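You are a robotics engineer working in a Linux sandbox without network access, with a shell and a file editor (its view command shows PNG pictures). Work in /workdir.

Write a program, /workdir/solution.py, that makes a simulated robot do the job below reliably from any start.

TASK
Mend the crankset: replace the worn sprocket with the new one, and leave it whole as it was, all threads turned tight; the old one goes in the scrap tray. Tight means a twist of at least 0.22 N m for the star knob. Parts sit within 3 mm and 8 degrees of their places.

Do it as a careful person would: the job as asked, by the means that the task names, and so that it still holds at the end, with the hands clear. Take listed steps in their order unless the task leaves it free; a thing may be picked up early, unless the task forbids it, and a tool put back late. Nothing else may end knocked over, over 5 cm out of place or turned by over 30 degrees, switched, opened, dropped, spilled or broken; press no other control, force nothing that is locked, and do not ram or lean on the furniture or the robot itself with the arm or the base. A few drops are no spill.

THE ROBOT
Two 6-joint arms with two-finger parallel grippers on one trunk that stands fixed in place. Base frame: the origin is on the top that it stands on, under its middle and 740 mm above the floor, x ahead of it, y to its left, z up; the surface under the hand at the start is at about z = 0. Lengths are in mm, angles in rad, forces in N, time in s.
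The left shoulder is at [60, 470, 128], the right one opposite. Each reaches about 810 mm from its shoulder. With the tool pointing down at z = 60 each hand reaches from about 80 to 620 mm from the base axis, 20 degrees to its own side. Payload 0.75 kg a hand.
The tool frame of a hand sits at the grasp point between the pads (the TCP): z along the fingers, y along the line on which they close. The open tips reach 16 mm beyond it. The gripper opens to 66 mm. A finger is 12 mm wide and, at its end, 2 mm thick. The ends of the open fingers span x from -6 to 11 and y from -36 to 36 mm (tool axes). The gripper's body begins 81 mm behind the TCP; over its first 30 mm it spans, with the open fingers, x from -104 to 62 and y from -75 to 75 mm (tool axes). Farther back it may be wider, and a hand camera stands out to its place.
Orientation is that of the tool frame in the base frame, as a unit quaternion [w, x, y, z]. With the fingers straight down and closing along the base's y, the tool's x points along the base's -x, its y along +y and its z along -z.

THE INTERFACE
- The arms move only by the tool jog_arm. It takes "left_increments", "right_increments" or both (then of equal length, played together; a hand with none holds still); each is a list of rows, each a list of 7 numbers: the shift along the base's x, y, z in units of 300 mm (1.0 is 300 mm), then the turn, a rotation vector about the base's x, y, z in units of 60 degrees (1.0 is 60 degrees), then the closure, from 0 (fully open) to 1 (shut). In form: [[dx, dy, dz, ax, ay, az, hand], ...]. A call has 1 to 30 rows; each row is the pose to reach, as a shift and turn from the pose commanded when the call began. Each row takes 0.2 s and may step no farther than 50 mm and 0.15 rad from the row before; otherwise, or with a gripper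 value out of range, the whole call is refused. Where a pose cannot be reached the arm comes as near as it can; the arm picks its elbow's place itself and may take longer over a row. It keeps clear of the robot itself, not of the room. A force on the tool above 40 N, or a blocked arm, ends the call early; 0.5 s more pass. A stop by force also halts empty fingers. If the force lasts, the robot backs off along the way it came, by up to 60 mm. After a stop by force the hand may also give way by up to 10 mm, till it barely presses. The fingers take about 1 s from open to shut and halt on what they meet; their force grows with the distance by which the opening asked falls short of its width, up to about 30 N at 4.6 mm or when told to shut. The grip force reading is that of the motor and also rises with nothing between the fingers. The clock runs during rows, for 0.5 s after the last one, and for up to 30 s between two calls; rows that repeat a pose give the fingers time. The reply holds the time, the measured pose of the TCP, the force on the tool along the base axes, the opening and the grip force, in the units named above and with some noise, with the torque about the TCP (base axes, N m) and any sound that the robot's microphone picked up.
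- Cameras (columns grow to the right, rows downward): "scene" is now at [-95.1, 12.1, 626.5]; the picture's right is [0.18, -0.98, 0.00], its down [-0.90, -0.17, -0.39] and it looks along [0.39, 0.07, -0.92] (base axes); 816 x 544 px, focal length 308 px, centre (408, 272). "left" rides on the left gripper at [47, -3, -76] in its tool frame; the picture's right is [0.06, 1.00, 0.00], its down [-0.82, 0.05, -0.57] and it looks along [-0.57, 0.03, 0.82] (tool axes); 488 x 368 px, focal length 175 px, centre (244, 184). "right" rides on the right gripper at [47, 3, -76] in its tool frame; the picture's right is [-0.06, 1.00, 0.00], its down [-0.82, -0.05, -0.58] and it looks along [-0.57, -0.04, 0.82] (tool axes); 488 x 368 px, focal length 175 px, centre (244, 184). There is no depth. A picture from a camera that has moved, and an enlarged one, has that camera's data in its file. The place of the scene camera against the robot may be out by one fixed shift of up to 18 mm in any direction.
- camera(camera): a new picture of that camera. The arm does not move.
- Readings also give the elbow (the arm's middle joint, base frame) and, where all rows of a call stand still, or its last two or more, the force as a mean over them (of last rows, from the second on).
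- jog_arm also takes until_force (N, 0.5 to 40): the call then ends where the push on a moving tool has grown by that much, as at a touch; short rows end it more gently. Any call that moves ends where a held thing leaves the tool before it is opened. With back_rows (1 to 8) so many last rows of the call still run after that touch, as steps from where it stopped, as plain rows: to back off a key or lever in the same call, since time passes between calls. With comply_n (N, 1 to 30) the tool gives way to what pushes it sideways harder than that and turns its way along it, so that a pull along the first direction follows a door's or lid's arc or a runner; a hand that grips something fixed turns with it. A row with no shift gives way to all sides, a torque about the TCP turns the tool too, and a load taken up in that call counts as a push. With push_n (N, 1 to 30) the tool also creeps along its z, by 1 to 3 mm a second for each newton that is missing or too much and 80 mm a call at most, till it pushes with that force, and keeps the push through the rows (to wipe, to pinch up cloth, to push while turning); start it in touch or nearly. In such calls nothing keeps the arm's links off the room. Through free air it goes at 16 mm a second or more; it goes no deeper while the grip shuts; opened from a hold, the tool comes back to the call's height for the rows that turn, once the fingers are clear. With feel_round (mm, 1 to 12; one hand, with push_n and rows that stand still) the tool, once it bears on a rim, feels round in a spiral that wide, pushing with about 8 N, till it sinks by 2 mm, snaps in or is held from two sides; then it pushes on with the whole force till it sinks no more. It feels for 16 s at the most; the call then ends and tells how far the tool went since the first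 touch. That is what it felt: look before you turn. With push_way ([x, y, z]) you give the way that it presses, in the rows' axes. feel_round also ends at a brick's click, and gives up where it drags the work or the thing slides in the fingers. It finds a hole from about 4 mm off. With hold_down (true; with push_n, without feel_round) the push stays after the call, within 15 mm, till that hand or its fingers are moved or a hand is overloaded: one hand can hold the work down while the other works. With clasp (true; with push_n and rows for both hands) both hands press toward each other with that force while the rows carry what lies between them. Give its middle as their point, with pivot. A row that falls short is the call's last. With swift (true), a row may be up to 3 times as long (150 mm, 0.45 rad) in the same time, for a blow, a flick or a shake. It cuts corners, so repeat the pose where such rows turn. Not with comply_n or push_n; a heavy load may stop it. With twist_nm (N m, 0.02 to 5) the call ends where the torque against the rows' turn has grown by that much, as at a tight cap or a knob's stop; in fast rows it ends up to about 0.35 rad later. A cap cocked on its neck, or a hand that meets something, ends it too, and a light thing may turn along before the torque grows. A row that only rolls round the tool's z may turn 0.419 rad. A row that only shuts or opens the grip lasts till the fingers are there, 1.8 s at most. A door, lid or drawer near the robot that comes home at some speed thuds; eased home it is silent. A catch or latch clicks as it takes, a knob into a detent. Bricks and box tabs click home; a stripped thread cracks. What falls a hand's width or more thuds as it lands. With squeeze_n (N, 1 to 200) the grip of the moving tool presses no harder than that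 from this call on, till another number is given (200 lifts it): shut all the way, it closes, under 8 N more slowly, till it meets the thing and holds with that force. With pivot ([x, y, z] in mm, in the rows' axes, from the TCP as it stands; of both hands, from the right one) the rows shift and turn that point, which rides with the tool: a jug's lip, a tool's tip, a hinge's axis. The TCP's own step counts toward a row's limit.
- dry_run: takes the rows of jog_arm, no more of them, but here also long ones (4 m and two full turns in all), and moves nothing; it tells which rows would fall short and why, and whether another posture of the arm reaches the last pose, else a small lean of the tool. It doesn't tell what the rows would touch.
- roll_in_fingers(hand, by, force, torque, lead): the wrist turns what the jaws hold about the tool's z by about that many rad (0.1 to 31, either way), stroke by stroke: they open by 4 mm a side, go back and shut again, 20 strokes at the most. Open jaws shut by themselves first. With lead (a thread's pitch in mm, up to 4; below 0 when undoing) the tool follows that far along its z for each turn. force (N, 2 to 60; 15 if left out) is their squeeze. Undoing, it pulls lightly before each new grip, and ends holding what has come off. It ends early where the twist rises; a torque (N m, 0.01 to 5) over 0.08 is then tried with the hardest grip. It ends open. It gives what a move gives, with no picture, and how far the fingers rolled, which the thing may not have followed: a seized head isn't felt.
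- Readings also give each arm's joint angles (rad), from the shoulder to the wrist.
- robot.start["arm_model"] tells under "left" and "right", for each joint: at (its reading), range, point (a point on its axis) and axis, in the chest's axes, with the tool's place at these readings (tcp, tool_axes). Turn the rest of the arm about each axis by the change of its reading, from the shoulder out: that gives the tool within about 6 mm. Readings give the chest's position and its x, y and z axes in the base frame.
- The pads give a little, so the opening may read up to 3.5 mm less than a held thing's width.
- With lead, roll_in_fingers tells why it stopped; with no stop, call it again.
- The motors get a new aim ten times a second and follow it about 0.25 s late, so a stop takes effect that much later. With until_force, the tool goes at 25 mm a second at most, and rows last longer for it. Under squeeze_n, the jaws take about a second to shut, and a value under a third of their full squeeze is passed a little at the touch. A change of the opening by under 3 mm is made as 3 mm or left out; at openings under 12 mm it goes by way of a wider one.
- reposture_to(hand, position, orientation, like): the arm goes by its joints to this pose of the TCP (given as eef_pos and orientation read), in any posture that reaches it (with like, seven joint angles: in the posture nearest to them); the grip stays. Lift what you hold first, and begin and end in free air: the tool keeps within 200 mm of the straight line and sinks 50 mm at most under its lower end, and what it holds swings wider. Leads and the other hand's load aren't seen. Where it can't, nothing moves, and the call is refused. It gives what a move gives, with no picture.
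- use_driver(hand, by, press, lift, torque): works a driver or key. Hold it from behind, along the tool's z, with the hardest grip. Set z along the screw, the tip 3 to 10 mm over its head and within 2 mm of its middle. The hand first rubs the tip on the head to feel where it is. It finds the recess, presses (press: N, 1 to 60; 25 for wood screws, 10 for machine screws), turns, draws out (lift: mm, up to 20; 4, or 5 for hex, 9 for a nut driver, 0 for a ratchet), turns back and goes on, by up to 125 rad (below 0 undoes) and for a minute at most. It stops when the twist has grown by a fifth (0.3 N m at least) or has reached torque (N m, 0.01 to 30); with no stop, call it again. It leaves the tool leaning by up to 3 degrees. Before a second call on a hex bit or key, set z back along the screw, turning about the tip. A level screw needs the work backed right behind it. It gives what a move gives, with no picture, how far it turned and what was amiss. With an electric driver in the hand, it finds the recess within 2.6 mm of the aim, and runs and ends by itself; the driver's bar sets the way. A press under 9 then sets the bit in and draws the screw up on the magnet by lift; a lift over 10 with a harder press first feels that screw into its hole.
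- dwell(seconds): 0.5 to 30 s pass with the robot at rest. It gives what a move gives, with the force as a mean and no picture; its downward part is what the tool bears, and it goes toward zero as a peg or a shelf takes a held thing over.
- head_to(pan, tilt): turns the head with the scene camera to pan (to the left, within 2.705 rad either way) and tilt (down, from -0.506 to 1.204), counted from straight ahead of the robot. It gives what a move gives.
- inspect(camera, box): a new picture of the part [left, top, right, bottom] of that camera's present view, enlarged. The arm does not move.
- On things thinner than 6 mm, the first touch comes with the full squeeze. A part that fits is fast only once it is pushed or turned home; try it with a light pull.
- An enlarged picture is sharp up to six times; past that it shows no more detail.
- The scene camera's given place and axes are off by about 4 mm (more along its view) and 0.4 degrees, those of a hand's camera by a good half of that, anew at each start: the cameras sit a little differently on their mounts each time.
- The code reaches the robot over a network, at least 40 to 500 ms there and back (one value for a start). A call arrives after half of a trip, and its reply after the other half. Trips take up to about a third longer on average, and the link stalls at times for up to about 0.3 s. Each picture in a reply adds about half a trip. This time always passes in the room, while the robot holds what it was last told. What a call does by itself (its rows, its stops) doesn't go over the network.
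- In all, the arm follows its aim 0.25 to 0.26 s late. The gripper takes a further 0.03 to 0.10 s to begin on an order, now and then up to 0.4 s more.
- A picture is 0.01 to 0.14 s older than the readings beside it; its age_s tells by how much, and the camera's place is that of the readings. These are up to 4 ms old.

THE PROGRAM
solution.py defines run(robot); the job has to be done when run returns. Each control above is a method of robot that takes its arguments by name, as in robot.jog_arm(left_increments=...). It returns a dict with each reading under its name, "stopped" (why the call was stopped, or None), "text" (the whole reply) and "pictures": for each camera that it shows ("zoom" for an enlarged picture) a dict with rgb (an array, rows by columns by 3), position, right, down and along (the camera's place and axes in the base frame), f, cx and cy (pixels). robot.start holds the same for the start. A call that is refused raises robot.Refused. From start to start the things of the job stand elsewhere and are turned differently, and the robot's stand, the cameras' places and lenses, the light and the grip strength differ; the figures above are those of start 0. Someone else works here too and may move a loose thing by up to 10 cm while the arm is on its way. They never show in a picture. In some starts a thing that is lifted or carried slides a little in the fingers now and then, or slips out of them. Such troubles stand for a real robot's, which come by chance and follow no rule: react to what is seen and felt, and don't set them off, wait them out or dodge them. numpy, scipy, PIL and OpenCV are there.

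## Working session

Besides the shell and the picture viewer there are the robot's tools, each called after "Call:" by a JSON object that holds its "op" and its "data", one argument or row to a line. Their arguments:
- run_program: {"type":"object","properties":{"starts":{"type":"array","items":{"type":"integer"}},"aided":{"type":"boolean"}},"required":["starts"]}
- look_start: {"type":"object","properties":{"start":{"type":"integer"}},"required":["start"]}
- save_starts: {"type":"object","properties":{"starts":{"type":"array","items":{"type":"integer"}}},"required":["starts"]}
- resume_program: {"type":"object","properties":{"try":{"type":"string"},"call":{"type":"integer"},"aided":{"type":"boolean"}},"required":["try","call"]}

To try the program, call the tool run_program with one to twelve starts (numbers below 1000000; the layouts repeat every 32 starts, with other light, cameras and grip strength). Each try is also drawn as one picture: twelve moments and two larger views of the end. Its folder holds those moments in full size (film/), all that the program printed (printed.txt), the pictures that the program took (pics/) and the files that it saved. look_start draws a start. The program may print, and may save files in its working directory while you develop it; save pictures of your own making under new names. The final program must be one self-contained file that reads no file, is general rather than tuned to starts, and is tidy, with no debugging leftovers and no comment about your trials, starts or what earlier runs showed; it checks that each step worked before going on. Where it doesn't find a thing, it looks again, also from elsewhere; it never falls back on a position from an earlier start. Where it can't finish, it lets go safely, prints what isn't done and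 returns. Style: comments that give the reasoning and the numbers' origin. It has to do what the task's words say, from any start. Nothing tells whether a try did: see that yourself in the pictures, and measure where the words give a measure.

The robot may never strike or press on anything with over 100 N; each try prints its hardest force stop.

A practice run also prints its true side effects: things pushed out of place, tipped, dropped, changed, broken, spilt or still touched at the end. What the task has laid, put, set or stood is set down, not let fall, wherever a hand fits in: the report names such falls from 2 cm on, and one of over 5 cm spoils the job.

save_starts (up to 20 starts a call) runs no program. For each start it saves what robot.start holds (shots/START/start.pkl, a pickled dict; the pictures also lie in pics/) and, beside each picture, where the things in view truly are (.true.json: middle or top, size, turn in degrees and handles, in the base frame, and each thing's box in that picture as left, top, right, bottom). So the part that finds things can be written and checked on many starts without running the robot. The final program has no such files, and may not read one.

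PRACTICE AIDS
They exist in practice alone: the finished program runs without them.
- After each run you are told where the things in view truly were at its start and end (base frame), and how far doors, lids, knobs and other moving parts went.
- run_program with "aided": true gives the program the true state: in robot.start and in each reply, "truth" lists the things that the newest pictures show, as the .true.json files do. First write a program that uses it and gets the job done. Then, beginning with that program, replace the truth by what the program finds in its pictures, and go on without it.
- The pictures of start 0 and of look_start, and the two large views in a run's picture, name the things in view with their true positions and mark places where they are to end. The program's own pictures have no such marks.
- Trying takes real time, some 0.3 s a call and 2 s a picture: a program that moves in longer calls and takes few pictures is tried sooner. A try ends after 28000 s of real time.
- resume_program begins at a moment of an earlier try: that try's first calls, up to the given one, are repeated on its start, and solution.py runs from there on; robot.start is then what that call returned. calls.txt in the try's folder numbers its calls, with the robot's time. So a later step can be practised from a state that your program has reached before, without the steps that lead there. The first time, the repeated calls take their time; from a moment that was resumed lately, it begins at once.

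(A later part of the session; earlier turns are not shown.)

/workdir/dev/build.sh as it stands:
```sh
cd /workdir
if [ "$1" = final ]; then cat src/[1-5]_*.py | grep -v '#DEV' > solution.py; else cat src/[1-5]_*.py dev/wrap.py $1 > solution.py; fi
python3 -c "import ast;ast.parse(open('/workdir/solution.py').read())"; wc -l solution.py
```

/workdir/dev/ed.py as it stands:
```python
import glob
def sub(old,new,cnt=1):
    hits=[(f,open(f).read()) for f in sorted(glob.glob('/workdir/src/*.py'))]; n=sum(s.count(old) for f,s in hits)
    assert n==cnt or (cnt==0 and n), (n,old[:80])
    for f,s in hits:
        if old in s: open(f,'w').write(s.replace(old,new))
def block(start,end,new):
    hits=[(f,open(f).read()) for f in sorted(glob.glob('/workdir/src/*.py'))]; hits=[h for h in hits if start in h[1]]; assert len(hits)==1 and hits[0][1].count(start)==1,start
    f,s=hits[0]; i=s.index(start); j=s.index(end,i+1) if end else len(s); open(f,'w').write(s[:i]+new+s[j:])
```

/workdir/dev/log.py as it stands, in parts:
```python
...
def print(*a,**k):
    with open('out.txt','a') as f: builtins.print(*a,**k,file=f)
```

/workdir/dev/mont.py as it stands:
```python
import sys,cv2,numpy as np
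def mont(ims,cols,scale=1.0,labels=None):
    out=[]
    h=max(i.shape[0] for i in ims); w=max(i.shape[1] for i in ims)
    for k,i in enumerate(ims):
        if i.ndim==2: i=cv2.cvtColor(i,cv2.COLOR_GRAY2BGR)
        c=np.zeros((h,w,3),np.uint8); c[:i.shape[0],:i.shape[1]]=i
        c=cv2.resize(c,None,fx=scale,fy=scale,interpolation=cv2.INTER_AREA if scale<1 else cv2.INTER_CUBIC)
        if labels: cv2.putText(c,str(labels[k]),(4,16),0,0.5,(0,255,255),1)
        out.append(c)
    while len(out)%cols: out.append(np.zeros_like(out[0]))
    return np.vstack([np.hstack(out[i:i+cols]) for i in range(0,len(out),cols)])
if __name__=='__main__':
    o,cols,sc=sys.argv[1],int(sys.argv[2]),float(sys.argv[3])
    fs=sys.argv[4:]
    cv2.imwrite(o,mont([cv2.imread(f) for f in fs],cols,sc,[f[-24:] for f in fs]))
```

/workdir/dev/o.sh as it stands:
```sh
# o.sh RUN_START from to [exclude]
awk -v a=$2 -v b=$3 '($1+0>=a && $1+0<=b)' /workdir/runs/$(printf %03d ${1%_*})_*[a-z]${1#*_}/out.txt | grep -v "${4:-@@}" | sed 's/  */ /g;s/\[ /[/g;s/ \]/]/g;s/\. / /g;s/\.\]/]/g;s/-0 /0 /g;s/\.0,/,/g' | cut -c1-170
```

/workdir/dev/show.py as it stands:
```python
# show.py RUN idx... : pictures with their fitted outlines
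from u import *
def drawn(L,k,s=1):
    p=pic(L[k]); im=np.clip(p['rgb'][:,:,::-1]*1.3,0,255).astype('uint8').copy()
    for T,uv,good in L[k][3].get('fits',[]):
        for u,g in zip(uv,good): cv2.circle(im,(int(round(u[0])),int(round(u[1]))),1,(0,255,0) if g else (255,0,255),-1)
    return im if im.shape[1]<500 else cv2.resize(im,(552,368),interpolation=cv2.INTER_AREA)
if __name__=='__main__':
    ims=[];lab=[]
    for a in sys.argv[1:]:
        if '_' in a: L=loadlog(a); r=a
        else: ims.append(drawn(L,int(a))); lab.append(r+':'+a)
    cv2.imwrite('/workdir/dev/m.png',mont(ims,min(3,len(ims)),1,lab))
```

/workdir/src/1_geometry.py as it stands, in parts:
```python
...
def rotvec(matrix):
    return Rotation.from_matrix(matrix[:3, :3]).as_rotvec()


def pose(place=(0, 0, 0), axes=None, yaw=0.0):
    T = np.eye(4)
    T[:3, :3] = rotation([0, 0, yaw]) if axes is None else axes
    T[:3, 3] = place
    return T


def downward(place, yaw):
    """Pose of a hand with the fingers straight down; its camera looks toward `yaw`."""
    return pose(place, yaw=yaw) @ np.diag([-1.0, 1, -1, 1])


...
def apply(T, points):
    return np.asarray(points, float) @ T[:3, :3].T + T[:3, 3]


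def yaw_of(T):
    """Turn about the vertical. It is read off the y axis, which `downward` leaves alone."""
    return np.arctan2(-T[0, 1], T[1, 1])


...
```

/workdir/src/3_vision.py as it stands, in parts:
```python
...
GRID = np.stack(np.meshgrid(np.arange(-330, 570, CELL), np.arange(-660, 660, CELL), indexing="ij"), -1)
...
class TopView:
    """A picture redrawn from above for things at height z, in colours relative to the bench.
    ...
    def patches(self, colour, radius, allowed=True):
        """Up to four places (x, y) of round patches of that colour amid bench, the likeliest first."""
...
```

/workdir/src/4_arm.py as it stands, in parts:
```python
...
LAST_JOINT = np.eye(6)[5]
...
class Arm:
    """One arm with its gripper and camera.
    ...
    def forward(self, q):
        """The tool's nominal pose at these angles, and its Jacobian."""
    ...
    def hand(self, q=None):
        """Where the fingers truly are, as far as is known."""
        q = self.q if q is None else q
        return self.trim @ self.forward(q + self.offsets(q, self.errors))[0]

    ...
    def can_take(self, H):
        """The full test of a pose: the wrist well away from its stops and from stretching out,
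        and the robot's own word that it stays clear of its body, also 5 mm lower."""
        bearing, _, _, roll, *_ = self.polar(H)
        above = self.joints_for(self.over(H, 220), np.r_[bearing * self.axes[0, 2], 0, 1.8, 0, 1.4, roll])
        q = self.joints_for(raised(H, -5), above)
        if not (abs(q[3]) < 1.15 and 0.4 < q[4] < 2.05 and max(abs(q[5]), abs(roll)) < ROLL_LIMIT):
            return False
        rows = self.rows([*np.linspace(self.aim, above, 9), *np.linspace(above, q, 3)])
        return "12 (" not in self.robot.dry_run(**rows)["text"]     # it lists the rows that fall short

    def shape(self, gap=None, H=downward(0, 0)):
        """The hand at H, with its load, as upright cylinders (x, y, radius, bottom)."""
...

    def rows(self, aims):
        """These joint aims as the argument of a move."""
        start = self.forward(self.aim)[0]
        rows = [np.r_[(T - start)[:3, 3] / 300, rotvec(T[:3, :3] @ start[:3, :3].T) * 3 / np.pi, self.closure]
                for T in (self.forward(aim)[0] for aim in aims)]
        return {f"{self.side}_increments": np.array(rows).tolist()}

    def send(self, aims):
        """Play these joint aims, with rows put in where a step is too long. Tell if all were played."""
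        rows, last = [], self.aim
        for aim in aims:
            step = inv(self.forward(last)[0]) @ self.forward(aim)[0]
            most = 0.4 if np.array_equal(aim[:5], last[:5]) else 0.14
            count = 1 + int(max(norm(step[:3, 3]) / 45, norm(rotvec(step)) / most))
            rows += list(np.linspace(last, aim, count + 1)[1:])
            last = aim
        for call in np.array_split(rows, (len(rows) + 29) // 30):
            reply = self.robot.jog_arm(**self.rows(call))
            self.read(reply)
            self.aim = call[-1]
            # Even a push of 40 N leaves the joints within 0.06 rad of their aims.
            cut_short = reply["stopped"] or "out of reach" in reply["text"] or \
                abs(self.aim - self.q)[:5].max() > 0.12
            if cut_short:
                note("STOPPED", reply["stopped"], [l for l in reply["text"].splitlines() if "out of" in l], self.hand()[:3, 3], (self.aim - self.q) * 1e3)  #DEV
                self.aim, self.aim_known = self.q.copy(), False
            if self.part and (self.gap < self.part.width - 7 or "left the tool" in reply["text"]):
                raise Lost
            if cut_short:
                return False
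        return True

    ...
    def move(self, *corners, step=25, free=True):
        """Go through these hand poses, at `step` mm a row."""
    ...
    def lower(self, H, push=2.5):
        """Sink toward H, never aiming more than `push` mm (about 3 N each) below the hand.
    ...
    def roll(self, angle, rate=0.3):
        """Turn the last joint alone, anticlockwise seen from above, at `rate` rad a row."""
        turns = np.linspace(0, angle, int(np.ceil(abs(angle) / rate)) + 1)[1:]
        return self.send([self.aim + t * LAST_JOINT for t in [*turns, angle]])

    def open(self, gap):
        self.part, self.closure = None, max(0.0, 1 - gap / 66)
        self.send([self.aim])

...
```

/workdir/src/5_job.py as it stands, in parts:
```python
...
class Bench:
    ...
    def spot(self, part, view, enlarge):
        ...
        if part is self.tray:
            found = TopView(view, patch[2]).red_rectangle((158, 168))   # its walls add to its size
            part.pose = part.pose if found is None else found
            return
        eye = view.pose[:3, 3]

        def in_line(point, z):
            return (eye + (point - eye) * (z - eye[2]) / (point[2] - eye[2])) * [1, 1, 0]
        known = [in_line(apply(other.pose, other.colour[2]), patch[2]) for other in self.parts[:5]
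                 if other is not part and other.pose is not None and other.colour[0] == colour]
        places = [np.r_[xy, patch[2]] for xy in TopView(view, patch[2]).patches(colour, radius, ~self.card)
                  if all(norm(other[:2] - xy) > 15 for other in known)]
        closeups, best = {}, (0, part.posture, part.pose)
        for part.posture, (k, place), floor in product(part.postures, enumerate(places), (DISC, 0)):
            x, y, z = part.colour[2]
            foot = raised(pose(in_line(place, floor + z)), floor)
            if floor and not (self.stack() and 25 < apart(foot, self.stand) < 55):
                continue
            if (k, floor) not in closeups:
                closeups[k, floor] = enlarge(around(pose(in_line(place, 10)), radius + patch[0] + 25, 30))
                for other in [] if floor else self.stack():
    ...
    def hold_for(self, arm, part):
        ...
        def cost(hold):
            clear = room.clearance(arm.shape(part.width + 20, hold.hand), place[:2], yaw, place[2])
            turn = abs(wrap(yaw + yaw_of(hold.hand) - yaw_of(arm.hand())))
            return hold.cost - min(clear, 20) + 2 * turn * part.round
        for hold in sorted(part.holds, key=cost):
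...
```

```bash
cd /workdir/dev && cat > e42.py <<'E'
from ed import *
block('''    def rows(self, aims):''','''    def send(self''','''    def rows(self, aims):
        """These joint aims as the argument of a move."""
        start, turn, rows = self.forward(self.aim)[0], np.zeros(3), []
        for T, _ in map(self.forward, aims):
            before, turn = turn, rotvec(T[:3, :3] @ start[:3, :3].T)
            if norm(turn - before) > np.pi:     # past half a turn it has to go on the same way
                turn *= 1 - 2 * np.pi / norm(turn)
            rows.append([*(T - start)[:3, 3] / 300, *turn * 3 / np.pi, self.closure])
        return {f"{self.side}_increments": np.array(rows).tolist()}

''')
sub('''        known = [in_line(apply(other.pose, other.colour[2]), patch[2]) for other in self.parts[:5]
                 if other is not part and other.pose is not None and other.colour[0] == colour]
        places = [np.r_[xy, patch[2]] for xy in TopView(view, patch[2]).patches(colour, radius, ~self.card)
                  if all(norm(other[:2] - xy) > 15 for other in known)]
''','''        allowed = ~self.card
        for other in self.parts:
            if other is not part and other.pose is not None and other.colour[0] == colour:
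                offset = GRID - in_line(apply(other.pose, other.colour[2]), patch[2])[:2]
                allowed &= abs(offset @ other.pose[:2, :2]).max(2) > 1.2 * other.colour[1]
        places = [np.r_[xy, patch[2]] for xy in TopView(view, patch[2]).patches(colour, radius, allowed)]
''')
E
python3 e42.py && cat > x_rot.py <<'E'

def run(robot):
    a = Arm(robot, 'left')
    a.roll(-2.4)
    aims = [a.aim + t * LAST_JOINT + t * np.array([0.05, 0, 0, 0.03, 0, 0]) for t in np.linspace(0, 4.6, 9)]
    print(robot.dry_run(**a.rows(aims))['text'][:200])
    print(a.roll(4.6), a.q, a.aim)
    print(a.move(downward([300, 470, 300], -2.0)), a.q, yaw_of(a.hand()))
E
bash build.sh dev/x_rot.py
```

```text
1853 solution.py
```

Call:
{"op": "run_program", "data": {
  "starts": [0],
  "aided": true
}}

```text
start 0: the program ran to its end; ended at 16 s after 5 calls; force stops 0; side effects: none; picture: runs/020_start0/film.png
truly, at the start (base frame, mm): new sprocket middle [19.0, -202.0, 11.0], turned -49.0 degrees; shaft spacer middle [150.0, -140.0, 80.0], turned -90.0 degrees; crank arm middle [102.0, -140.0, 122.0], turned -180.0 degrees; star knob middle [150.0, -140.0, 119.0], turned -90.0 degrees; worn sprocket middle [150.0, -140.0, 61.0], turned -90.0 degrees; scrap tray top [130.0, 260.0, 4.0], turned -90.0 degrees; sealed grease tub middle [520.0, -420.0, 30.0], turned -103.0 degrees; scrap tray middle [130.0, 260.0, 16.0], turned -90.0 degrees
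truly, at the end (base frame, mm): new sprocket middle [19.0, -202.0, 11.0], turned -49.0 degrees; shaft spacer middle [150.0, -140.0, 80.0], turned -90.0 degrees; crank arm middle [102.0, -140.0, 122.0], turned -180.0 degrees; star knob middle [150.0, -140.0, 119.0], turned -90.0 degrees; worn sprocket middle [150.0, -140.0, 61.0], turned -90.0 degrees; scrap tray top [130.0, 260.0, 4.0], turned -90.0 degrees; sealed grease tub middle [520.0, -420.0, 30.0], turned -103.0 degrees; scrap tray middle [130.0, 260.0, 16.0], turned -90.0 degrees
every row is in reach
True [ 0.  -0.3  1.6 -0.   1.9  2.2] [-0.  -0.3  1.6  0.   1.9  2.2]
True [-0.  -0.4  1.7  0.   1.8 -2. ] -1.9956229331830737
```

```bash
cd /workdir/dev && python3 - <<'E'
from u import *
import collections
C=collections.Counter()
for d in sorted(glob.glob('/workdir/runs/01[6-9]_*')):
    for e in pickle.load(open(d+'/log.pkl','rb')):
        if e[0]=='dry_run':
            t=e[2]['text']
            if '12 (' not in t: C[t.split(';')[0][-75:]]+=1
print(C.most_common(8))
E
cat > e43.py <<'E'
from ed import *
sub('''        return "12 (" not in self.robot.dry_run(**rows)["text"]     # it lists the rows that fall short
''','''        falling_short = self.robot.dry_run(**rows)["text"].split("(")[0]    # as in "row 3, 4 (why)"
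        return not any(row in falling_short for row in ("10", "11", "12"))
''')
sub('''        and the robot's own word that it stays clear of its body, also 5 mm lower."""''',
'''        and the robot's own word that it stays clear of its body on the way down to it."""''')
sub("return hold.cost - min(clear, 20) + 2 * turn * part.round","return hold.cost - min(clear, 20, 2 * clear) + 2 * turn * part.round")
E
python3 e43.py && bash build.sh
```

```text
[('every row is in reach', 610), ('d would fall short: row 9 (row 9: joint 6 at its end (1 is at the shoulder)', 4), ('d would fall short: row 5 (row 5: joint 6 at its end (1 is at the shoulder)', 3), ('d would fall short: row 6 (row 6: joint 6 at its end (1 is at the shoulder)', 2), ('d would fall short: row 9 (row 9: joint 5 at its end (1 is at the shoulder)', 1), ('d would fall short: row 7 (row 7: joint 6 at its end (1 is at the shoulder)', 1)]
1846 solution.py
```

Call:
{"op": "run_program", "data": {
  "starts": [45,46,48,49,50,51,52,53,54,55,56,57],
  "aided": true
}}

```text
start 45: the program ran to its end; ended at 1142 s after 657 calls; force stops 0; side effects: none; picture: runs/021_start45/film.png
truly, at the start (base frame, mm): new sprocket middle [192.0, 0.0, 11.0], turned -111.0 degrees; shaft spacer middle [100.0, 190.0, 80.0], turned 90.0 degrees; crank arm middle [148.0, 190.0, 122.0], turned 0.0 degrees; star knob middle [100.0, 190.0, 119.0], turned 90.0 degrees; worn sprocket middle [100.0, 190.0, 61.0], turned 90.0 degrees; scrap tray top [120.0, -210.0, 4.0], turned 90.0 degrees; scrap tray middle [120.0, -210.0, 16.0], turned 90.0 degrees
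truly, at the end (base frame, mm): new sprocket middle [100.0, 190.0, 61.0], turned 180.0 degrees; shaft spacer middle [100.0, 190.0, 80.0], turned 90.0 degrees; crank arm middle [148.0, 190.0, 122.0], turned -1.0 degrees; star knob middle [100.0, 190.0, 119.0], turned -151.0 degrees; worn sprocket middle [120.0, -212.0, 15.0], turned 89.0 degrees; scrap tray top [120.0, -210.0, 4.0], turned 90.0 degrees; scrap tray middle [120.0, -210.0, 16.0], turned 90.0 degrees
The new sprocket is on, the star knob is tight and the worn one is in the tray.
calls 658 time 1141.7 cpu 27

start 46: the program ran to its end; ended at 890 s after 595 calls; force stops 0; side effects: none; picture: runs/021_start46/film.png
truly, at the start (base frame, mm): new sprocket middle [133.0, 122.0, 11.0], turned -93.0 degrees; shaft spacer middle [0.0, 240.0, 80.0], turned 90.0 degrees; crank arm middle [48.0, 240.0, 122.0], turned 0.0 degrees; star knob middle [0.0, 240.0, 119.0], turned 90.0 degrees; worn sprocket middle [0.0, 240.0, 61.0], turned 90.0 degrees; scrap tray top [20.0, -160.0, 4.0], turned 90.0 degrees
truly, at the end (base frame, mm): new sprocket middle [0.0, 240.0, 61.0], turned -90.0 degrees; shaft spacer middle [0.0, 240.0, 80.0], turned 90.0 degrees; crank arm middle [48.0, 239.0, 122.0], turned -2.0 degrees; star knob middle [0.0, 240.0, 119.0], turned 169.0 degrees; worn sprocket middle [17.0, -159.0, 15.0], turned 90.0 degrees; scrap tray top [20.0, -160.0, 4.0], turned 90.0 degrees
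The new sprocket is on, the star knob is tight and the worn one is in the tray.
calls 596 time 890.2 cpu 25

start 48: the program ran to its end; ended at 867 s after 595 calls; force stops 0; side effects: none; picture: runs/021_start48/film.png
truly, at the start (base frame, mm): new sprocket middle [207.0, 100.0, 11.0], turned -23.0 degrees; shaft spacer middle [100.0, 190.0, 80.0], turned 90.0 degrees; crank arm middle [148.0, 190.0, 122.0], turned 0.0 degrees; star knob middle [100.0, 190.0, 119.0], turned 90.0 degrees; worn sprocket middle [100.0, 190.0, 61.0], turned 90.0 degrees; scrap tray top [120.0, -210.0, 4.0], turned 90.0 degrees; scrap tray middle [120.0, -210.0, 16.0], turned 90.0 degrees
truly, at the end (base frame, mm): new sprocket middle [100.0, 190.0, 61.0], turned 0.0 degrees; shaft spacer middle [100.0, 190.0, 80.0], turned 90.0 degrees; crank arm middle [148.0, 190.0, 122.0], turned 0.0 degrees; star knob middle [100.0, 190.0, 119.0], turned -165.0 degrees; worn sprocket middle [119.0, -210.0, 15.0], turned 91.0 degrees; scrap tray top [120.0, -210.0, 4.0], turned 90.0 degrees; scrap tray middle [120.0, -210.0, 16.0], turned 90.0 degrees
The new sprocket is on, the star knob is tight and the worn one is in the tray.
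calls 596 time 867.4 cpu 25

start 49: the program ran to its end; ended at 908 s after 585 calls; force stops 0; side effects: none; picture: runs/021_start49/film.png
truly, at the start (base frame, mm): new sprocket middle [139.0, -41.0, 11.0], turned -119.0 degrees; shaft spacer middle [150.0, -240.0, 80.0], turned -90.0 degrees; crank arm middle [102.0, -240.0, 122.0], turned -180.0 degrees; star knob middle [150.0, -240.0, 119.0], turned -90.0 degrees; worn sprocket middle [150.0, -240.0, 61.0], turned -90.0 degrees; scrap tray top [130.0, 160.0, 4.0], turned -90.0 degrees; leaflet middle [428.0, -170.0, 133.0], turned -91.0 degrees; sealed grease tub middle [520.0, -520.0, 30.0], turned -103.0 degrees
truly, at the end (base frame, mm): new sprocket middle [150.0, -240.0, 61.0], turned 0.0 degrees; shaft spacer middle [150.0, -240.0, 80.0], turned -90.0 degrees; crank arm middle [102.0, -238.0, 122.0], turned 178.0 degrees; star knob middle [150.0, -240.0, 119.0], turned 18.0 degrees; worn sprocket middle [129.0, 160.0, 15.0], turned -165.0 degrees; scrap tray top [130.0, 160.0, 4.0], turned -90.0 degrees; sealed grease tub middle [520.0, -520.0, 30.0], turned -103.0 degrees; leaflet middle [428.0, -170.0, 133.0], turned -91.0 degrees
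The new sprocket is on, the star knob is tight and the worn one is in the tray.
calls 586 time 908.0 cpu 28

start 50: the program ran to its end; ended at 970 s after 590 calls; force stops 0; side effects: none; picture: runs/021_start50/film.png
truly, at the start (base frame, mm): new sprocket middle [162.0, 35.0, 11.0], turned 159.0 degrees; shaft spacer middle [50.0, 240.0, 80.0], turned 90.0 degrees; crank arm middle [98.0, 240.0, 122.0], turned 0.0 degrees; star knob middle [50.0, 240.0, 119.0], turned 90.0 degrees; worn sprocket middle [50.0, 240.0, 61.0], turned 90.0 degrees; scrap tray top [70.0, -160.0, 4.0], turned 90.0 degrees
truly, at the end (base frame, mm): new sprocket middle [50.0, 240.0, 61.0], turned 180.0 degrees; shaft spacer middle [50.0, 240.0, 80.0], turned 90.0 degrees; crank arm middle [98.0, 239.0, 122.0], turned -2.0 degrees; star knob middle [50.0, 240.0, 119.0], turned 168.0 degrees; worn sprocket middle [71.0, -159.0, 15.0], turned 1.0 degrees; scrap tray top [70.0, -160.0, 4.0], turned 90.0 degrees
The new sprocket is on, the star knob is tight and the worn one is in the tray.
calls 591 time 969.4 cpu 25

start 51: the program ran to its end; ended at 1022 s after 567 calls; force stops 0; side effects: none; picture: runs/021_start51/film.png
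truly, at the start (base frame, mm): new sprocket middle [189.0, 8.0, 11.0], turned -146.0 degrees; shaft spacer middle [50.0, 240.0, 80.0], turned 90.0 degrees; crank arm middle [98.0, 240.0, 122.0], turned 0.0 degrees; star knob middle [50.0, 240.0, 119.0], turned 90.0 degrees; worn sprocket middle [50.0, 240.0, 61.0], turned 90.0 degrees; scrap tray top [70.0, -160.0, 4.0], turned 90.0 degrees
truly, at the end (base frame, mm): new sprocket middle [50.0, 240.0, 61.0], turned 180.0 degrees; shaft spacer middle [50.0, 240.0, 80.0], turned 90.0 degrees; crank arm middle [98.0, 239.0, 122.0], turned -2.0 degrees; star knob middle [50.0, 240.0, 119.0], turned 93.0 degrees; worn sprocket middle [69.0, -161.0, 15.0], turned 86.0 degrees; scrap tray top [66.0, -135.0, 4.0], turned 94.0 degrees
The new sprocket is on, the star knob is tight and the worn one is in the tray.
calls 568 time 1022.2 cpu 29

start 52: the program ran to its end; ended at 929 s after 588 calls; force stops 0; side effects: none; picture: runs/021_start52/film.png
truly, at the start (base frame, mm): new sprocket middle [270.0, 16.0, 11.0], turned -78.0 degrees; shaft spacer middle [150.0, 140.0, 80.0], turned 90.0 degrees; crank arm middle [198.0, 140.0, 122.0], turned 0.0 degrees; star knob middle [150.0, 140.0, 119.0], turned 90.0 degrees; worn sprocket middle [150.0, 140.0, 61.0], turned 90.0 degrees; scrap tray top [247.0, -156.0, 4.0], turned -178.0 degrees
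truly, at the end (base frame, mm): new sprocket middle [150.0, 140.0, 61.0], turned -90.0 degrees; shaft spacer middle [150.0, 140.0, 80.0], turned 90.0 degrees; crank arm middle [198.0, 139.0, 122.0], turned -1.0 degrees; star knob middle [150.0, 140.0, 119.0], turned -147.0 degrees; worn sprocket middle [248.0, -156.0, 15.0], turned 93.0 degrees; scrap tray top [248.0, -155.0, 4.0], turned -178.0 degrees; scrap tray middle [248.0, -155.0, 16.0], turned -178.0 degrees
The new sprocket is on, the star knob is tight and the worn one is in the tray.
calls 589 time 928.5 cpu 24

start 53: the program ran to its end; ended at 1016 s after 565 calls; force stops 0; side effects: none; picture: runs/021_start53/film.png
truly, at the start (base frame, mm): new sprocket middle [14.0, -177.0, 11.0], turned -138.0 degrees; shaft spacer middle [150.0, -140.0, 80.0], turned -90.0 degrees; crank arm middle [102.0, -140.0, 122.0], turned -180.0 degrees; star knob middle [150.0, -140.0, 119.0], turned -90.0 degrees; worn sprocket middle [150.0, -140.0, 61.0], turned -90.0 degrees; scrap tray top [130.0, 260.0, 4.0], turned -90.0 degrees; sealed grease tub middle [520.0, -420.0, 30.0], turned -103.0 degrees; leaflet middle [339.0, -8.0, 133.0], turned -88.0 degrees; scrap tray middle [130.0, 260.0, 16.0], turned -90.0 degrees
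truly, at the end (base frame, mm): new sprocket middle [150.0, -140.0, 61.0], turned -90.0 degrees; shaft spacer middle [150.0, -140.0, 80.0], turned -90.0 degrees; crank arm middle [102.0, -138.0, 122.0], turned 178.0 degrees; star knob middle [150.0, -140.0, 119.0], turned -41.0 degrees; worn sprocket middle [132.0, 270.0, 15.0], turned -89.0 degrees; scrap tray top [130.0, 260.0, 4.0], turned -90.0 degrees; sealed grease tub middle [520.0, -420.0, 30.0], turned -103.0 degrees; scrap tray middle [130.0, 260.0, 16.0], turned -90.0 degrees
The new sprocket is on, the star knob is tight and the worn one is in the tray.
calls 566 time 1016.0 cpu 24

start 54: the program ran to its end; ended at 868 s after 553 calls; force stops 0; side effects: none; picture: runs/021_start54/film.png
truly, at the start (base frame, mm): new sprocket middle [175.0, 262.0, 11.0], turned 28.0 degrees; shaft spacer middle [50.0, 140.0, 80.0], turned 90.0 degrees; crank arm middle [98.0, 140.0, 122.0], turned 0.0 degrees; star knob middle [50.0, 140.0, 119.0], turned 90.0 degrees; worn sprocket middle [50.0, 140.0, 61.0], turned 90.0 degrees; scrap tray top [70.0, -260.0, 4.0], turned 90.0 degrees; scrap tray middle [70.0, -260.0, 16.0], turned 90.0 degrees
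truly, at the end (base frame, mm): new sprocket middle [50.0, 140.0, 61.0], turned 0.0 degrees; shaft spacer middle [50.0, 140.0, 80.0], turned 90.0 degrees; crank arm middle [98.0, 138.0, 122.0], turned -2.0 degrees; star knob middle [50.0, 140.0, 119.0], turned -147.0 degrees; worn sprocket middle [70.0, -260.0, 15.0], turned 90.0 degrees; scrap tray top [70.0, -260.0, 4.0], turned 90.0 degrees; scrap tray middle [70.0, -260.0, 16.0], turned 90.0 degrees
The new sprocket is on, the star knob is tight and the worn one is in the tray.
calls 554 time 868.0 cpu 25

start 55: the program ran to its end; ended at 962 s after 572 calls; force stops 0; side effects: none; picture: runs/021_start55/film.png
truly, at the start (base frame, mm): new sprocket middle [199.0, 68.0, 11.0], turned 108.0 degrees; shaft spacer middle [50.0, 240.0, 80.0], turned 90.0 degrees; crank arm middle [98.0, 240.0, 122.0], turned 0.0 degrees; star knob middle [50.0, 240.0, 119.0], turned 90.0 degrees; worn sprocket middle [50.0, 240.0, 61.0], turned 90.0 degrees; scrap tray top [70.0, -160.0, 4.0], turned 90.0 degrees
truly, at the end (base frame, mm): new sprocket middle [50.0, 240.0, 61.0], turned 90.0 degrees; shaft spacer middle [50.0, 240.0, 80.0], turned 90.0 degrees; crank arm middle [98.0, 239.0, 122.0], turned -2.0 degrees; star knob middle [50.0, 240.0, 119.0], turned -148.0 degrees; worn sprocket middle [70.0, -157.0, 15.0], turned 92.0 degrees; scrap tray top [70.0, -160.0, 4.0], turned 90.0 degrees
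The new sprocket is on, the star knob is tight and the worn one is in the tray.
calls 573 time 961.4 cpu 26

start 56: the program ran to its end; ended at 1039 s after 593 calls; force stops 0; side effects: none; picture: runs/021_start56/film.png
truly, at the start (base frame, mm): new sprocket middle [121.0, 117.0, 11.0], turned -93.0 degrees; shaft spacer middle [0.0, 240.0, 80.0], turned 90.0 degrees; crank arm middle [48.0, 240.0, 122.0], turned 0.0 degrees; star knob middle [0.0, 240.0, 119.0], turned 90.0 degrees; worn sprocket middle [0.0, 240.0, 61.0], turned 90.0 degrees; scrap tray top [20.0, -160.0, 4.0], turned 90.0 degrees
truly, at the end (base frame, mm): new sprocket middle [0.0, 240.0, 61.0], turned -90.0 degrees; shaft spacer middle [0.0, 240.0, 80.0], turned 90.0 degrees; crank arm middle [48.0, 239.0, 122.0], turned -2.0 degrees; star knob middle [0.0, 240.0, 119.0], turned -164.0 degrees; worn sprocket middle [20.0, -159.0, 15.0], turned 91.0 degrees; scrap tray top [20.0, -159.0, 4.0], turned 90.0 degrees
The new sprocket is on, the star knob is tight and the worn one is in the tray.
calls 594 time 1038.5 cpu 23

start 57: the program ran to its end; ended at 1330 s after 675 calls; force stops 0; side effects: none; picture: runs/021_start57/film.png
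truly, at the start (base frame, mm): new sprocket middle [138.0, 18.0, 11.0], turned 79.0 degrees; shaft spacer middle [0.0, 190.0, 80.0], turned 90.0 degrees; crank arm middle [48.0, 190.0, 122.0], turned 0.0 degrees; star knob middle [0.0, 190.0, 119.0], turned 90.0 degrees; worn sprocket middle [0.0, 190.0, 61.0], turned 90.0 degrees; scrap tray top [20.0, -210.0, 4.0], turned 90.0 degrees
truly, at the end (base frame, mm): new sprocket middle [0.0, 190.0, 61.0], turned 0.0 degrees; shaft spacer middle [0.0, 190.0, 80.0], turned 89.0 degrees; crank arm middle [48.0, 188.0, 122.0], turned -3.0 degrees; star knob middle [0.0, 190.0, 119.0], turned -149.0 degrees; worn sprocket middle [19.0, -206.0, 15.0], turned -13.0 degrees; scrap tray top [20.0, -209.0, 4.0], turned 90.0 degrees
The new sprocket is on, the star knob is tight and the worn one is in the tray.
calls 676 time 1329.5 cpu 30
```

```bash
cd /workdir/dev && python3 s.py 21 | cut -c1-125; grep "tray\|worn" ../runs/021_start51/out.txt | tail -8 | sed 's/  */ /g' | cut -c1-150
```

```text
## 021_start45
   169 grip crank [-0.8 0 4.8 0.7 5.7 0] [50.7 -0.1 15.7] 0.93 17.2 T[-46, 229, 57.0],1,5
   243 LOST new [195.7 -9.5 45.2]
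   253 spot new 0 [198.5 -7.5 -2.8] -22.0 0.93
   253 == fit new
   264 reach 5 [3.1 1.2 1 0.1 0.2 -0.4] [-2 7 0]
## 021_start46
   172 grip crank [-0.8 0.6 4.7 3 6.1 -0.2] [51.4 0.1 15.2] 0.88 17.1 T[-106, 154, 56.0],-29,6
   233 reach 5 [-0.3 -0.1 -6.2 0.1 0.2 -0.1] [1 -9 -3]
## 021_start48
   579 locate scrap tray [117 -209.2 -5.8] [-19.5 0.8 -5.8 -2.1 2.1 -0.5] 0.95 T[120, -210, 16.0],90,0
## 021_start49
   236 reach 5 [0.9 -0.7 -7.5 -0.2 0.3 -0.1] [2 7 -5]
   548 LOST worn [273.7 7.5 43]
   554 spot worn 0 [259.3 14 -3.2] -33.0 0.92
   554 == scrap worn
   559 locate worn [273.7 6.2 -2.7] [14.4 -7.9 -2.7 -1 0.2 -0.7] 0.84 T[265, 11, 11.0],-123,0
## 021_start50
## 021_start51
   220 locate new [182.4 18 -0.1] [-1.1 10.4 0.3 0.2 -0.1 -8.4] 0.15 T[199, 47, 11.0],-146,0
   224 spot new 0 [194.5 47.6 -3.7] 34.0 0.77
   563 locate scrap tray [56.4 -136.3 -21] [-5.3 19.5 -17.6 -2.1 -0.4 4.7] 0.77 T[66, -135, 16.0],94,0
   565 locate scrap tray [53.5 -130.3 -36.2] [-2.9 5.9 -15.2 1.1 4 -0.3] 0.71 T[66, -135, 16.0],94,0
## 021_start52
   233 reach 5 [0.1 0.9 -6.4 0.4 0.5 0.3] [2 -10 -4]
## 021_start53
   231 reach 5 [0.2 -0.4 -4.6 -0.4 0.1 -0.1] [2 9 -4]
   562 locate worn [135.7 263.2 3] [-0.9 -0.6 -5.8 -0.1 1.4 -0.2] 0.83 T[132, 270, 15.0],-89,0
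   564 locate scrap tray [138.2 253.5 -6.8] [0.6 -8.4 -11.7 1 0.6 -0] 0.72 T[130, 260, 16.0],-90,0
## 021_start54
## 021_start55
   557 grip worn [-0.8 -0.2 -4.7 0.4 0.9 2.3] [-0.2 -0.5 24.9] 0.8 31.4 T[68, -162, 35.0],92,2
## 021_start56
## 021_start57
   590 sighting 0.16
   592 sighting 0.09
   594 sighting 0.16
   600 spot worn 0 [145.1 155.1 -4] -43.0 0.91
   602 grasp 0 3.141592653589793 room 3.0
   618 grip worn [-5.1 -0.4 -1.2 -0.9 1.4 -2.6] [4 -0.2 24.9] 0.4 31.0 T[136, 26, 35.0],-140,31
   618 grip worn [-2.2 0.9 -5.7 1.1 0.6 -1] [1.2 1.1 29.4] 0.31 31.0 T[136, 26, 35.0],-140,31
   618 grip worn [2 -0 -12.2 -1.5 -1.5 4.6] [-3.1 0.3 35.9] 0.28 31.0 T[136, 26, 35.0],-140,31
520 == scrap worn sprocket
542 locate worn sprocket [77.5 78.3 -1.3] [ 0.6 0.3 0.3 -0.2 -0.7 -0. ] 0.88 T[90.0, 74.0, 11.0],90.0,0
546 shut worn sprocket 31.2 [0. 1. 8.]
550 locate scrap tray [ 61.7 -155.8 -3.4] [-2.8 7.7 -3.4 -0.6 -0.4 1.3] 0.97 T[70.0, -160.0, 16.0],90.0,0
552 grip worn sprocket [ 0.1 0.6 -0.8 0.5 1.5 0.2] [-0.9 0.2 23.2] 0.83 31.2 T[69.0, -163.0, 37.0],88.0,2
561 locate worn sprocket [ 61.7 -155.9 1.2] [ 0.5 -0.5 0.6 -0.5 -0.1 -2.6] 0.92 T[69.0, -161.0, 15.0],86.0,0
563 locate scrap tray [ 56.4 -136.3 -21. ] [ -5.3 19.5 -17.6 -2.1 -0.4 4.7] 0.77 T[66.0, -135.0, 16.0],94.0,0
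565 locate scrap tray [ 53.5 -130.3 -36.2] [ -2.9 5.9 -15.2 1.1 4. -0.3] 0.71 T[66.0, -135.0, 16.0],94.0,0
```

```bash
cd /workdir/dev && bash o.sh 21_51 556 570 | cut -c1-140; bash o.sh 21_57 560 680 "lower" | cut -c1-140 | head -70
```

```text
556 lower 5 [-0.5 0.2 8.5 0 0.2 -0.1] [-1 2 4]
557 lower 5 [-0.8 0.9 8.5 0.2 0.2 -0.2] [-2 -2 20]
561 locate worn sprocket [61.7 -155.9 1.2] [0.5 -0.5 0.6 -0.5 -0.1 -2.6] 0.92 T[69, -161, 15.0],86,0
561 travel [37 -156 87] -0.0 z 87.0 2 12 12
563 locate scrap tray [56.4 -136.3 -21] [-5.3 19.5 -17.6 -2.1 -0.4 4.7] 0.77 T[66, -135, 16.0],94,0
563 travel [31 -136 69] -0.0 z 85.0 2 12 12
565 locate scrap tray [53.5 -130.3 -36.2] [-2.9 5.9 -15.2 1.1 4 -0.3] 0.71 T[66, -135, 16.0],94,0
565 travel [295 -470 315] -95.0 z 315.0 2 12 12
560 spot for worn sprocket [138 69] 240.0 35.0 42.0
560 travel [137 68 46] -120.0 z 190.0 3 12 12
563 grip worn sprocket [0.5 0 0.8 -0.3 -0.7 0.3] [1.3 0.3 20] 0.89 31.0 T[135, 75, 35.0],-134,1
567 reach 3 [-0.1 0.3 -2.2 -0.2 0.1 -0.1] [-1 3 -2]
574 locate worn sprocket [133.6 71.2 -3] [-4.9 4.3 -3 0.4 -0.2 0.7] 0.84 T[129, 73, 11.0],-134,0
574 travel [295 470 315] -41.0 z 315.0 2 12 12
578 grasp 0 0.0 room 45.0
579 travel [133 71 137] -44.0 z 325.0 2 12 12
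585 aim [-0.8 -14.5 0] [[-0.7 -29 10.3 -0.7 -19.4 -0.2]
587 seat [-2.2 1.1 2.9] 1.0
588 sighting 0.99
588 calib [-0.2 0.1 -0.1 2.6 -1.7 -0] [-2.2 1.1 2.9] [127.5 80.4 -2.9] 136.2 rms 0.3
590 sighting 0.16
592 sighting 0.09
594 sighting 0.16
595 grasp 0 0.0 room 42.0
595 travel [127 80 69] -44.0 z 81.0 2 12 12
596 travel [295 -470 315] -127.0 z 136.0 2 12 12
600 spot worn sprocket 0 [145.1 155.1 -4] -43.0 0.91
602 grasp 0 3.141592653589793 room 3.0
602 travel [145 155 72] 2.0 z 315.0 2 12 12
605 locate worn sprocket [144.7 154 -0.3] [-0.3 -1.1 -0.3 0.3 -0.8 -0.7] 0.9 T[139, 155, 11.0],-133,0
609 reach 3 [0 0 -1.1 -0.1 0 -0.2] [-2 6 -2]
612 reach 2 [-0.3 -0.6 1.8 0 -0.3 -0.4] [0 2 0]
613 shut worn sprocket 31.6 [0 2 2]
616 spot for worn sprocket [138 24] 0.0 33.0 32.0
616 travel [137 24 49] -0.0 z 193.0 2 12 12
618 grip worn sprocket [-5.1 -0.4 -1.2 -0.9 1.4 -2.6] [4 -0.2 24.9] 0.4 31.0 T[136, 26, 35.0],-140,31
618 grip worn sprocket [-2.2 0.9 -5.7 1.1 0.6 -1] [1.2 1.1 29.4] 0.31 31.0 T[136, 26, 35.0],-140,31
618 grip worn sprocket [2 0 -12.2 -1.5 -1.5 4.6] [-3.1 0.3 35.9] 0.28 31.0 T[136, 26, 35.0],-140,31
621 reach 2 [-0.1 0.3 -3.2 0.2 -0.1 -0.1] [0 4 -6]
627 locate worn sprocket [137.3 22.4 -2.6] [-1.3 0.2 -2.6 0.8 -0.8 -12.2] 0.91 T[132, 23, 11.0],-147,0
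627 travel [295 470 315] 80.0 z 307.0 2 12 12
631 grasp 0 1.0471975511965965 room 31.0
632 travel [137 22 140] -132.0 z 322.0 2 12 12
639 aim [-1.3 5.7 0] [[-2.4 -27.6 6 -0.3 -14.7 2.8]
641 sighting 0.96
641 calib [0 0.1 -0.1 0.3 -1.4 -0.6] [-2.2 1.1 2.9] [138.9 28.3 -2.5] -57.0 rms 0.2
643 sighting 0.94
643 calib [-0.3 0.2 -0.4 1 -1.8 4.2] [-2.2 1.1 2.9] [137.3 31.6 -2.2] -52.4 rms 1.27
645 sighting 0.84
645 calib [-0.1 0.1 -0.3 1.5 -1.4 -1.8] [-1.9 1.2 2.9] [134.3 31.9 -2.2] -58.2 rms 1.41
647 sighting 0.81
647 calib [-0.1 0.2 -0.5 1.6 -1.4 -1.8] [-1.9 1.2 3] [134.5 34 -2.1] -58.1 rms 1.36
648 grasp 0 1.0471975511965965 room 25.0
648 travel [134 34 70] -133.0 z 77.0 2 12 12
650 locate worn sprocket [133.4 33.2 -3.4] [-1.1 -0.7 -1.4 0 -0.3 0.1] 0.85 T[132, 23, 11.0],-147,0
651 reach 0 [0.4 0.5 -0.1 0.2 0.1 -0.1] [2 3 3]
655 reach 3 [0.4 -0.2 -1.2 0 0.2 0.1] [-2 -8 2]
656 shut worn sprocket 31.0 [-2 -5 1]
657 travel [2 -216 90] -0.0 z 90.0 3 12 12
660 locate scrap tray [21.4 -200 0.2] [-5.6 16 0.2 1.1 0.4 -1.1] 0.93 T[20, -210, 16.0],90,0
660 travel [-4 -200 90] -0.0 z 90.0 2 12 12
662 locate scrap tray [21.2 -199.4 -1.1] [-0.1 0.6 -1.2 0.6 -0.9 -0.1] 0.92 T[20, -210, 16.0],90,0
662 travel [20 -200 49] -0.0 z 90.0 2 12 12
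664 grip worn sprocket [1.4 -0.1 0.8 0.2 1.1 0.4] [-2.4 0.7 20.3] 0.86 31.0 T[21, -208, 40.0],-13,2
665 reach 0 [-0.9 0.4 0.5 0 0.2 0.1] [0 2 3]
671 locate worn sprocket [20.9 -196.9 3.9] [0.5 0.9 0.9 0.5 -0.3 -0.4] 0.81 T[19, -206, 15.0],-13,0
671 travel [-4 -199 89] -0.0 z 89.0 2 12 12
673 locate scrap tray [21.1 -198.9 -1.2] [-0.2 0.5 -0.1 -0.1 0 -0] 0.87 T[20, -209, 16.0],90,0
673 travel [295 -470 315] -104.0 z 315.0 2 12 12
```

```bash
cd /workdir/dev && python3 show.py 21_51 550 561 563 565 && cp m.png m1.png && python3 show.py 21_57 590 604 618 | tail -3; python3 -c "
import cv2,numpy as np
a=cv2.imread('m1.png');b=cv2.imread('m.png');print(a.shape,b.shape)
f=lambda x:cv2.resize(x,None,fx=1200/x.shape[1],fy=1200/x.shape[1])
cv2.imwrite('m.png',np.vstack([f(a),f(b)]))"
```

```text
(736, 1464, 3) (736, 1464, 3)Traceback (most recent call last):
  File "/workdir/dev/show.py", line 12, in <module>
    else: ims.append(drawn(L,int(a))); lab.append(r+':'+a)
                     ~~~~~^^^^^^^^^^
  File "/workdir/dev/show.py", line 4, in drawn
    p=pic(L[k]); im=np.clip(p['rgb'][:,:,::-1]*1.3,0,255).astype('uint8').copy()
  File "/workdir/dev/u.py", line 15, in pic
    p=dict(list(e[2]['pictures'].values())[0]); p['rgb']=cv2.imdecode(p['rgb'],1); return p
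           ~~~~~~~~~~~~~~~~~~~~~~~~~~~~~~~^^^
IndexError: list index out of range
```

```bash
cd /workdir/dev && python3 show.py 21_51 561 563 565 21_57 605 618 643
```

```text
(no output)
```

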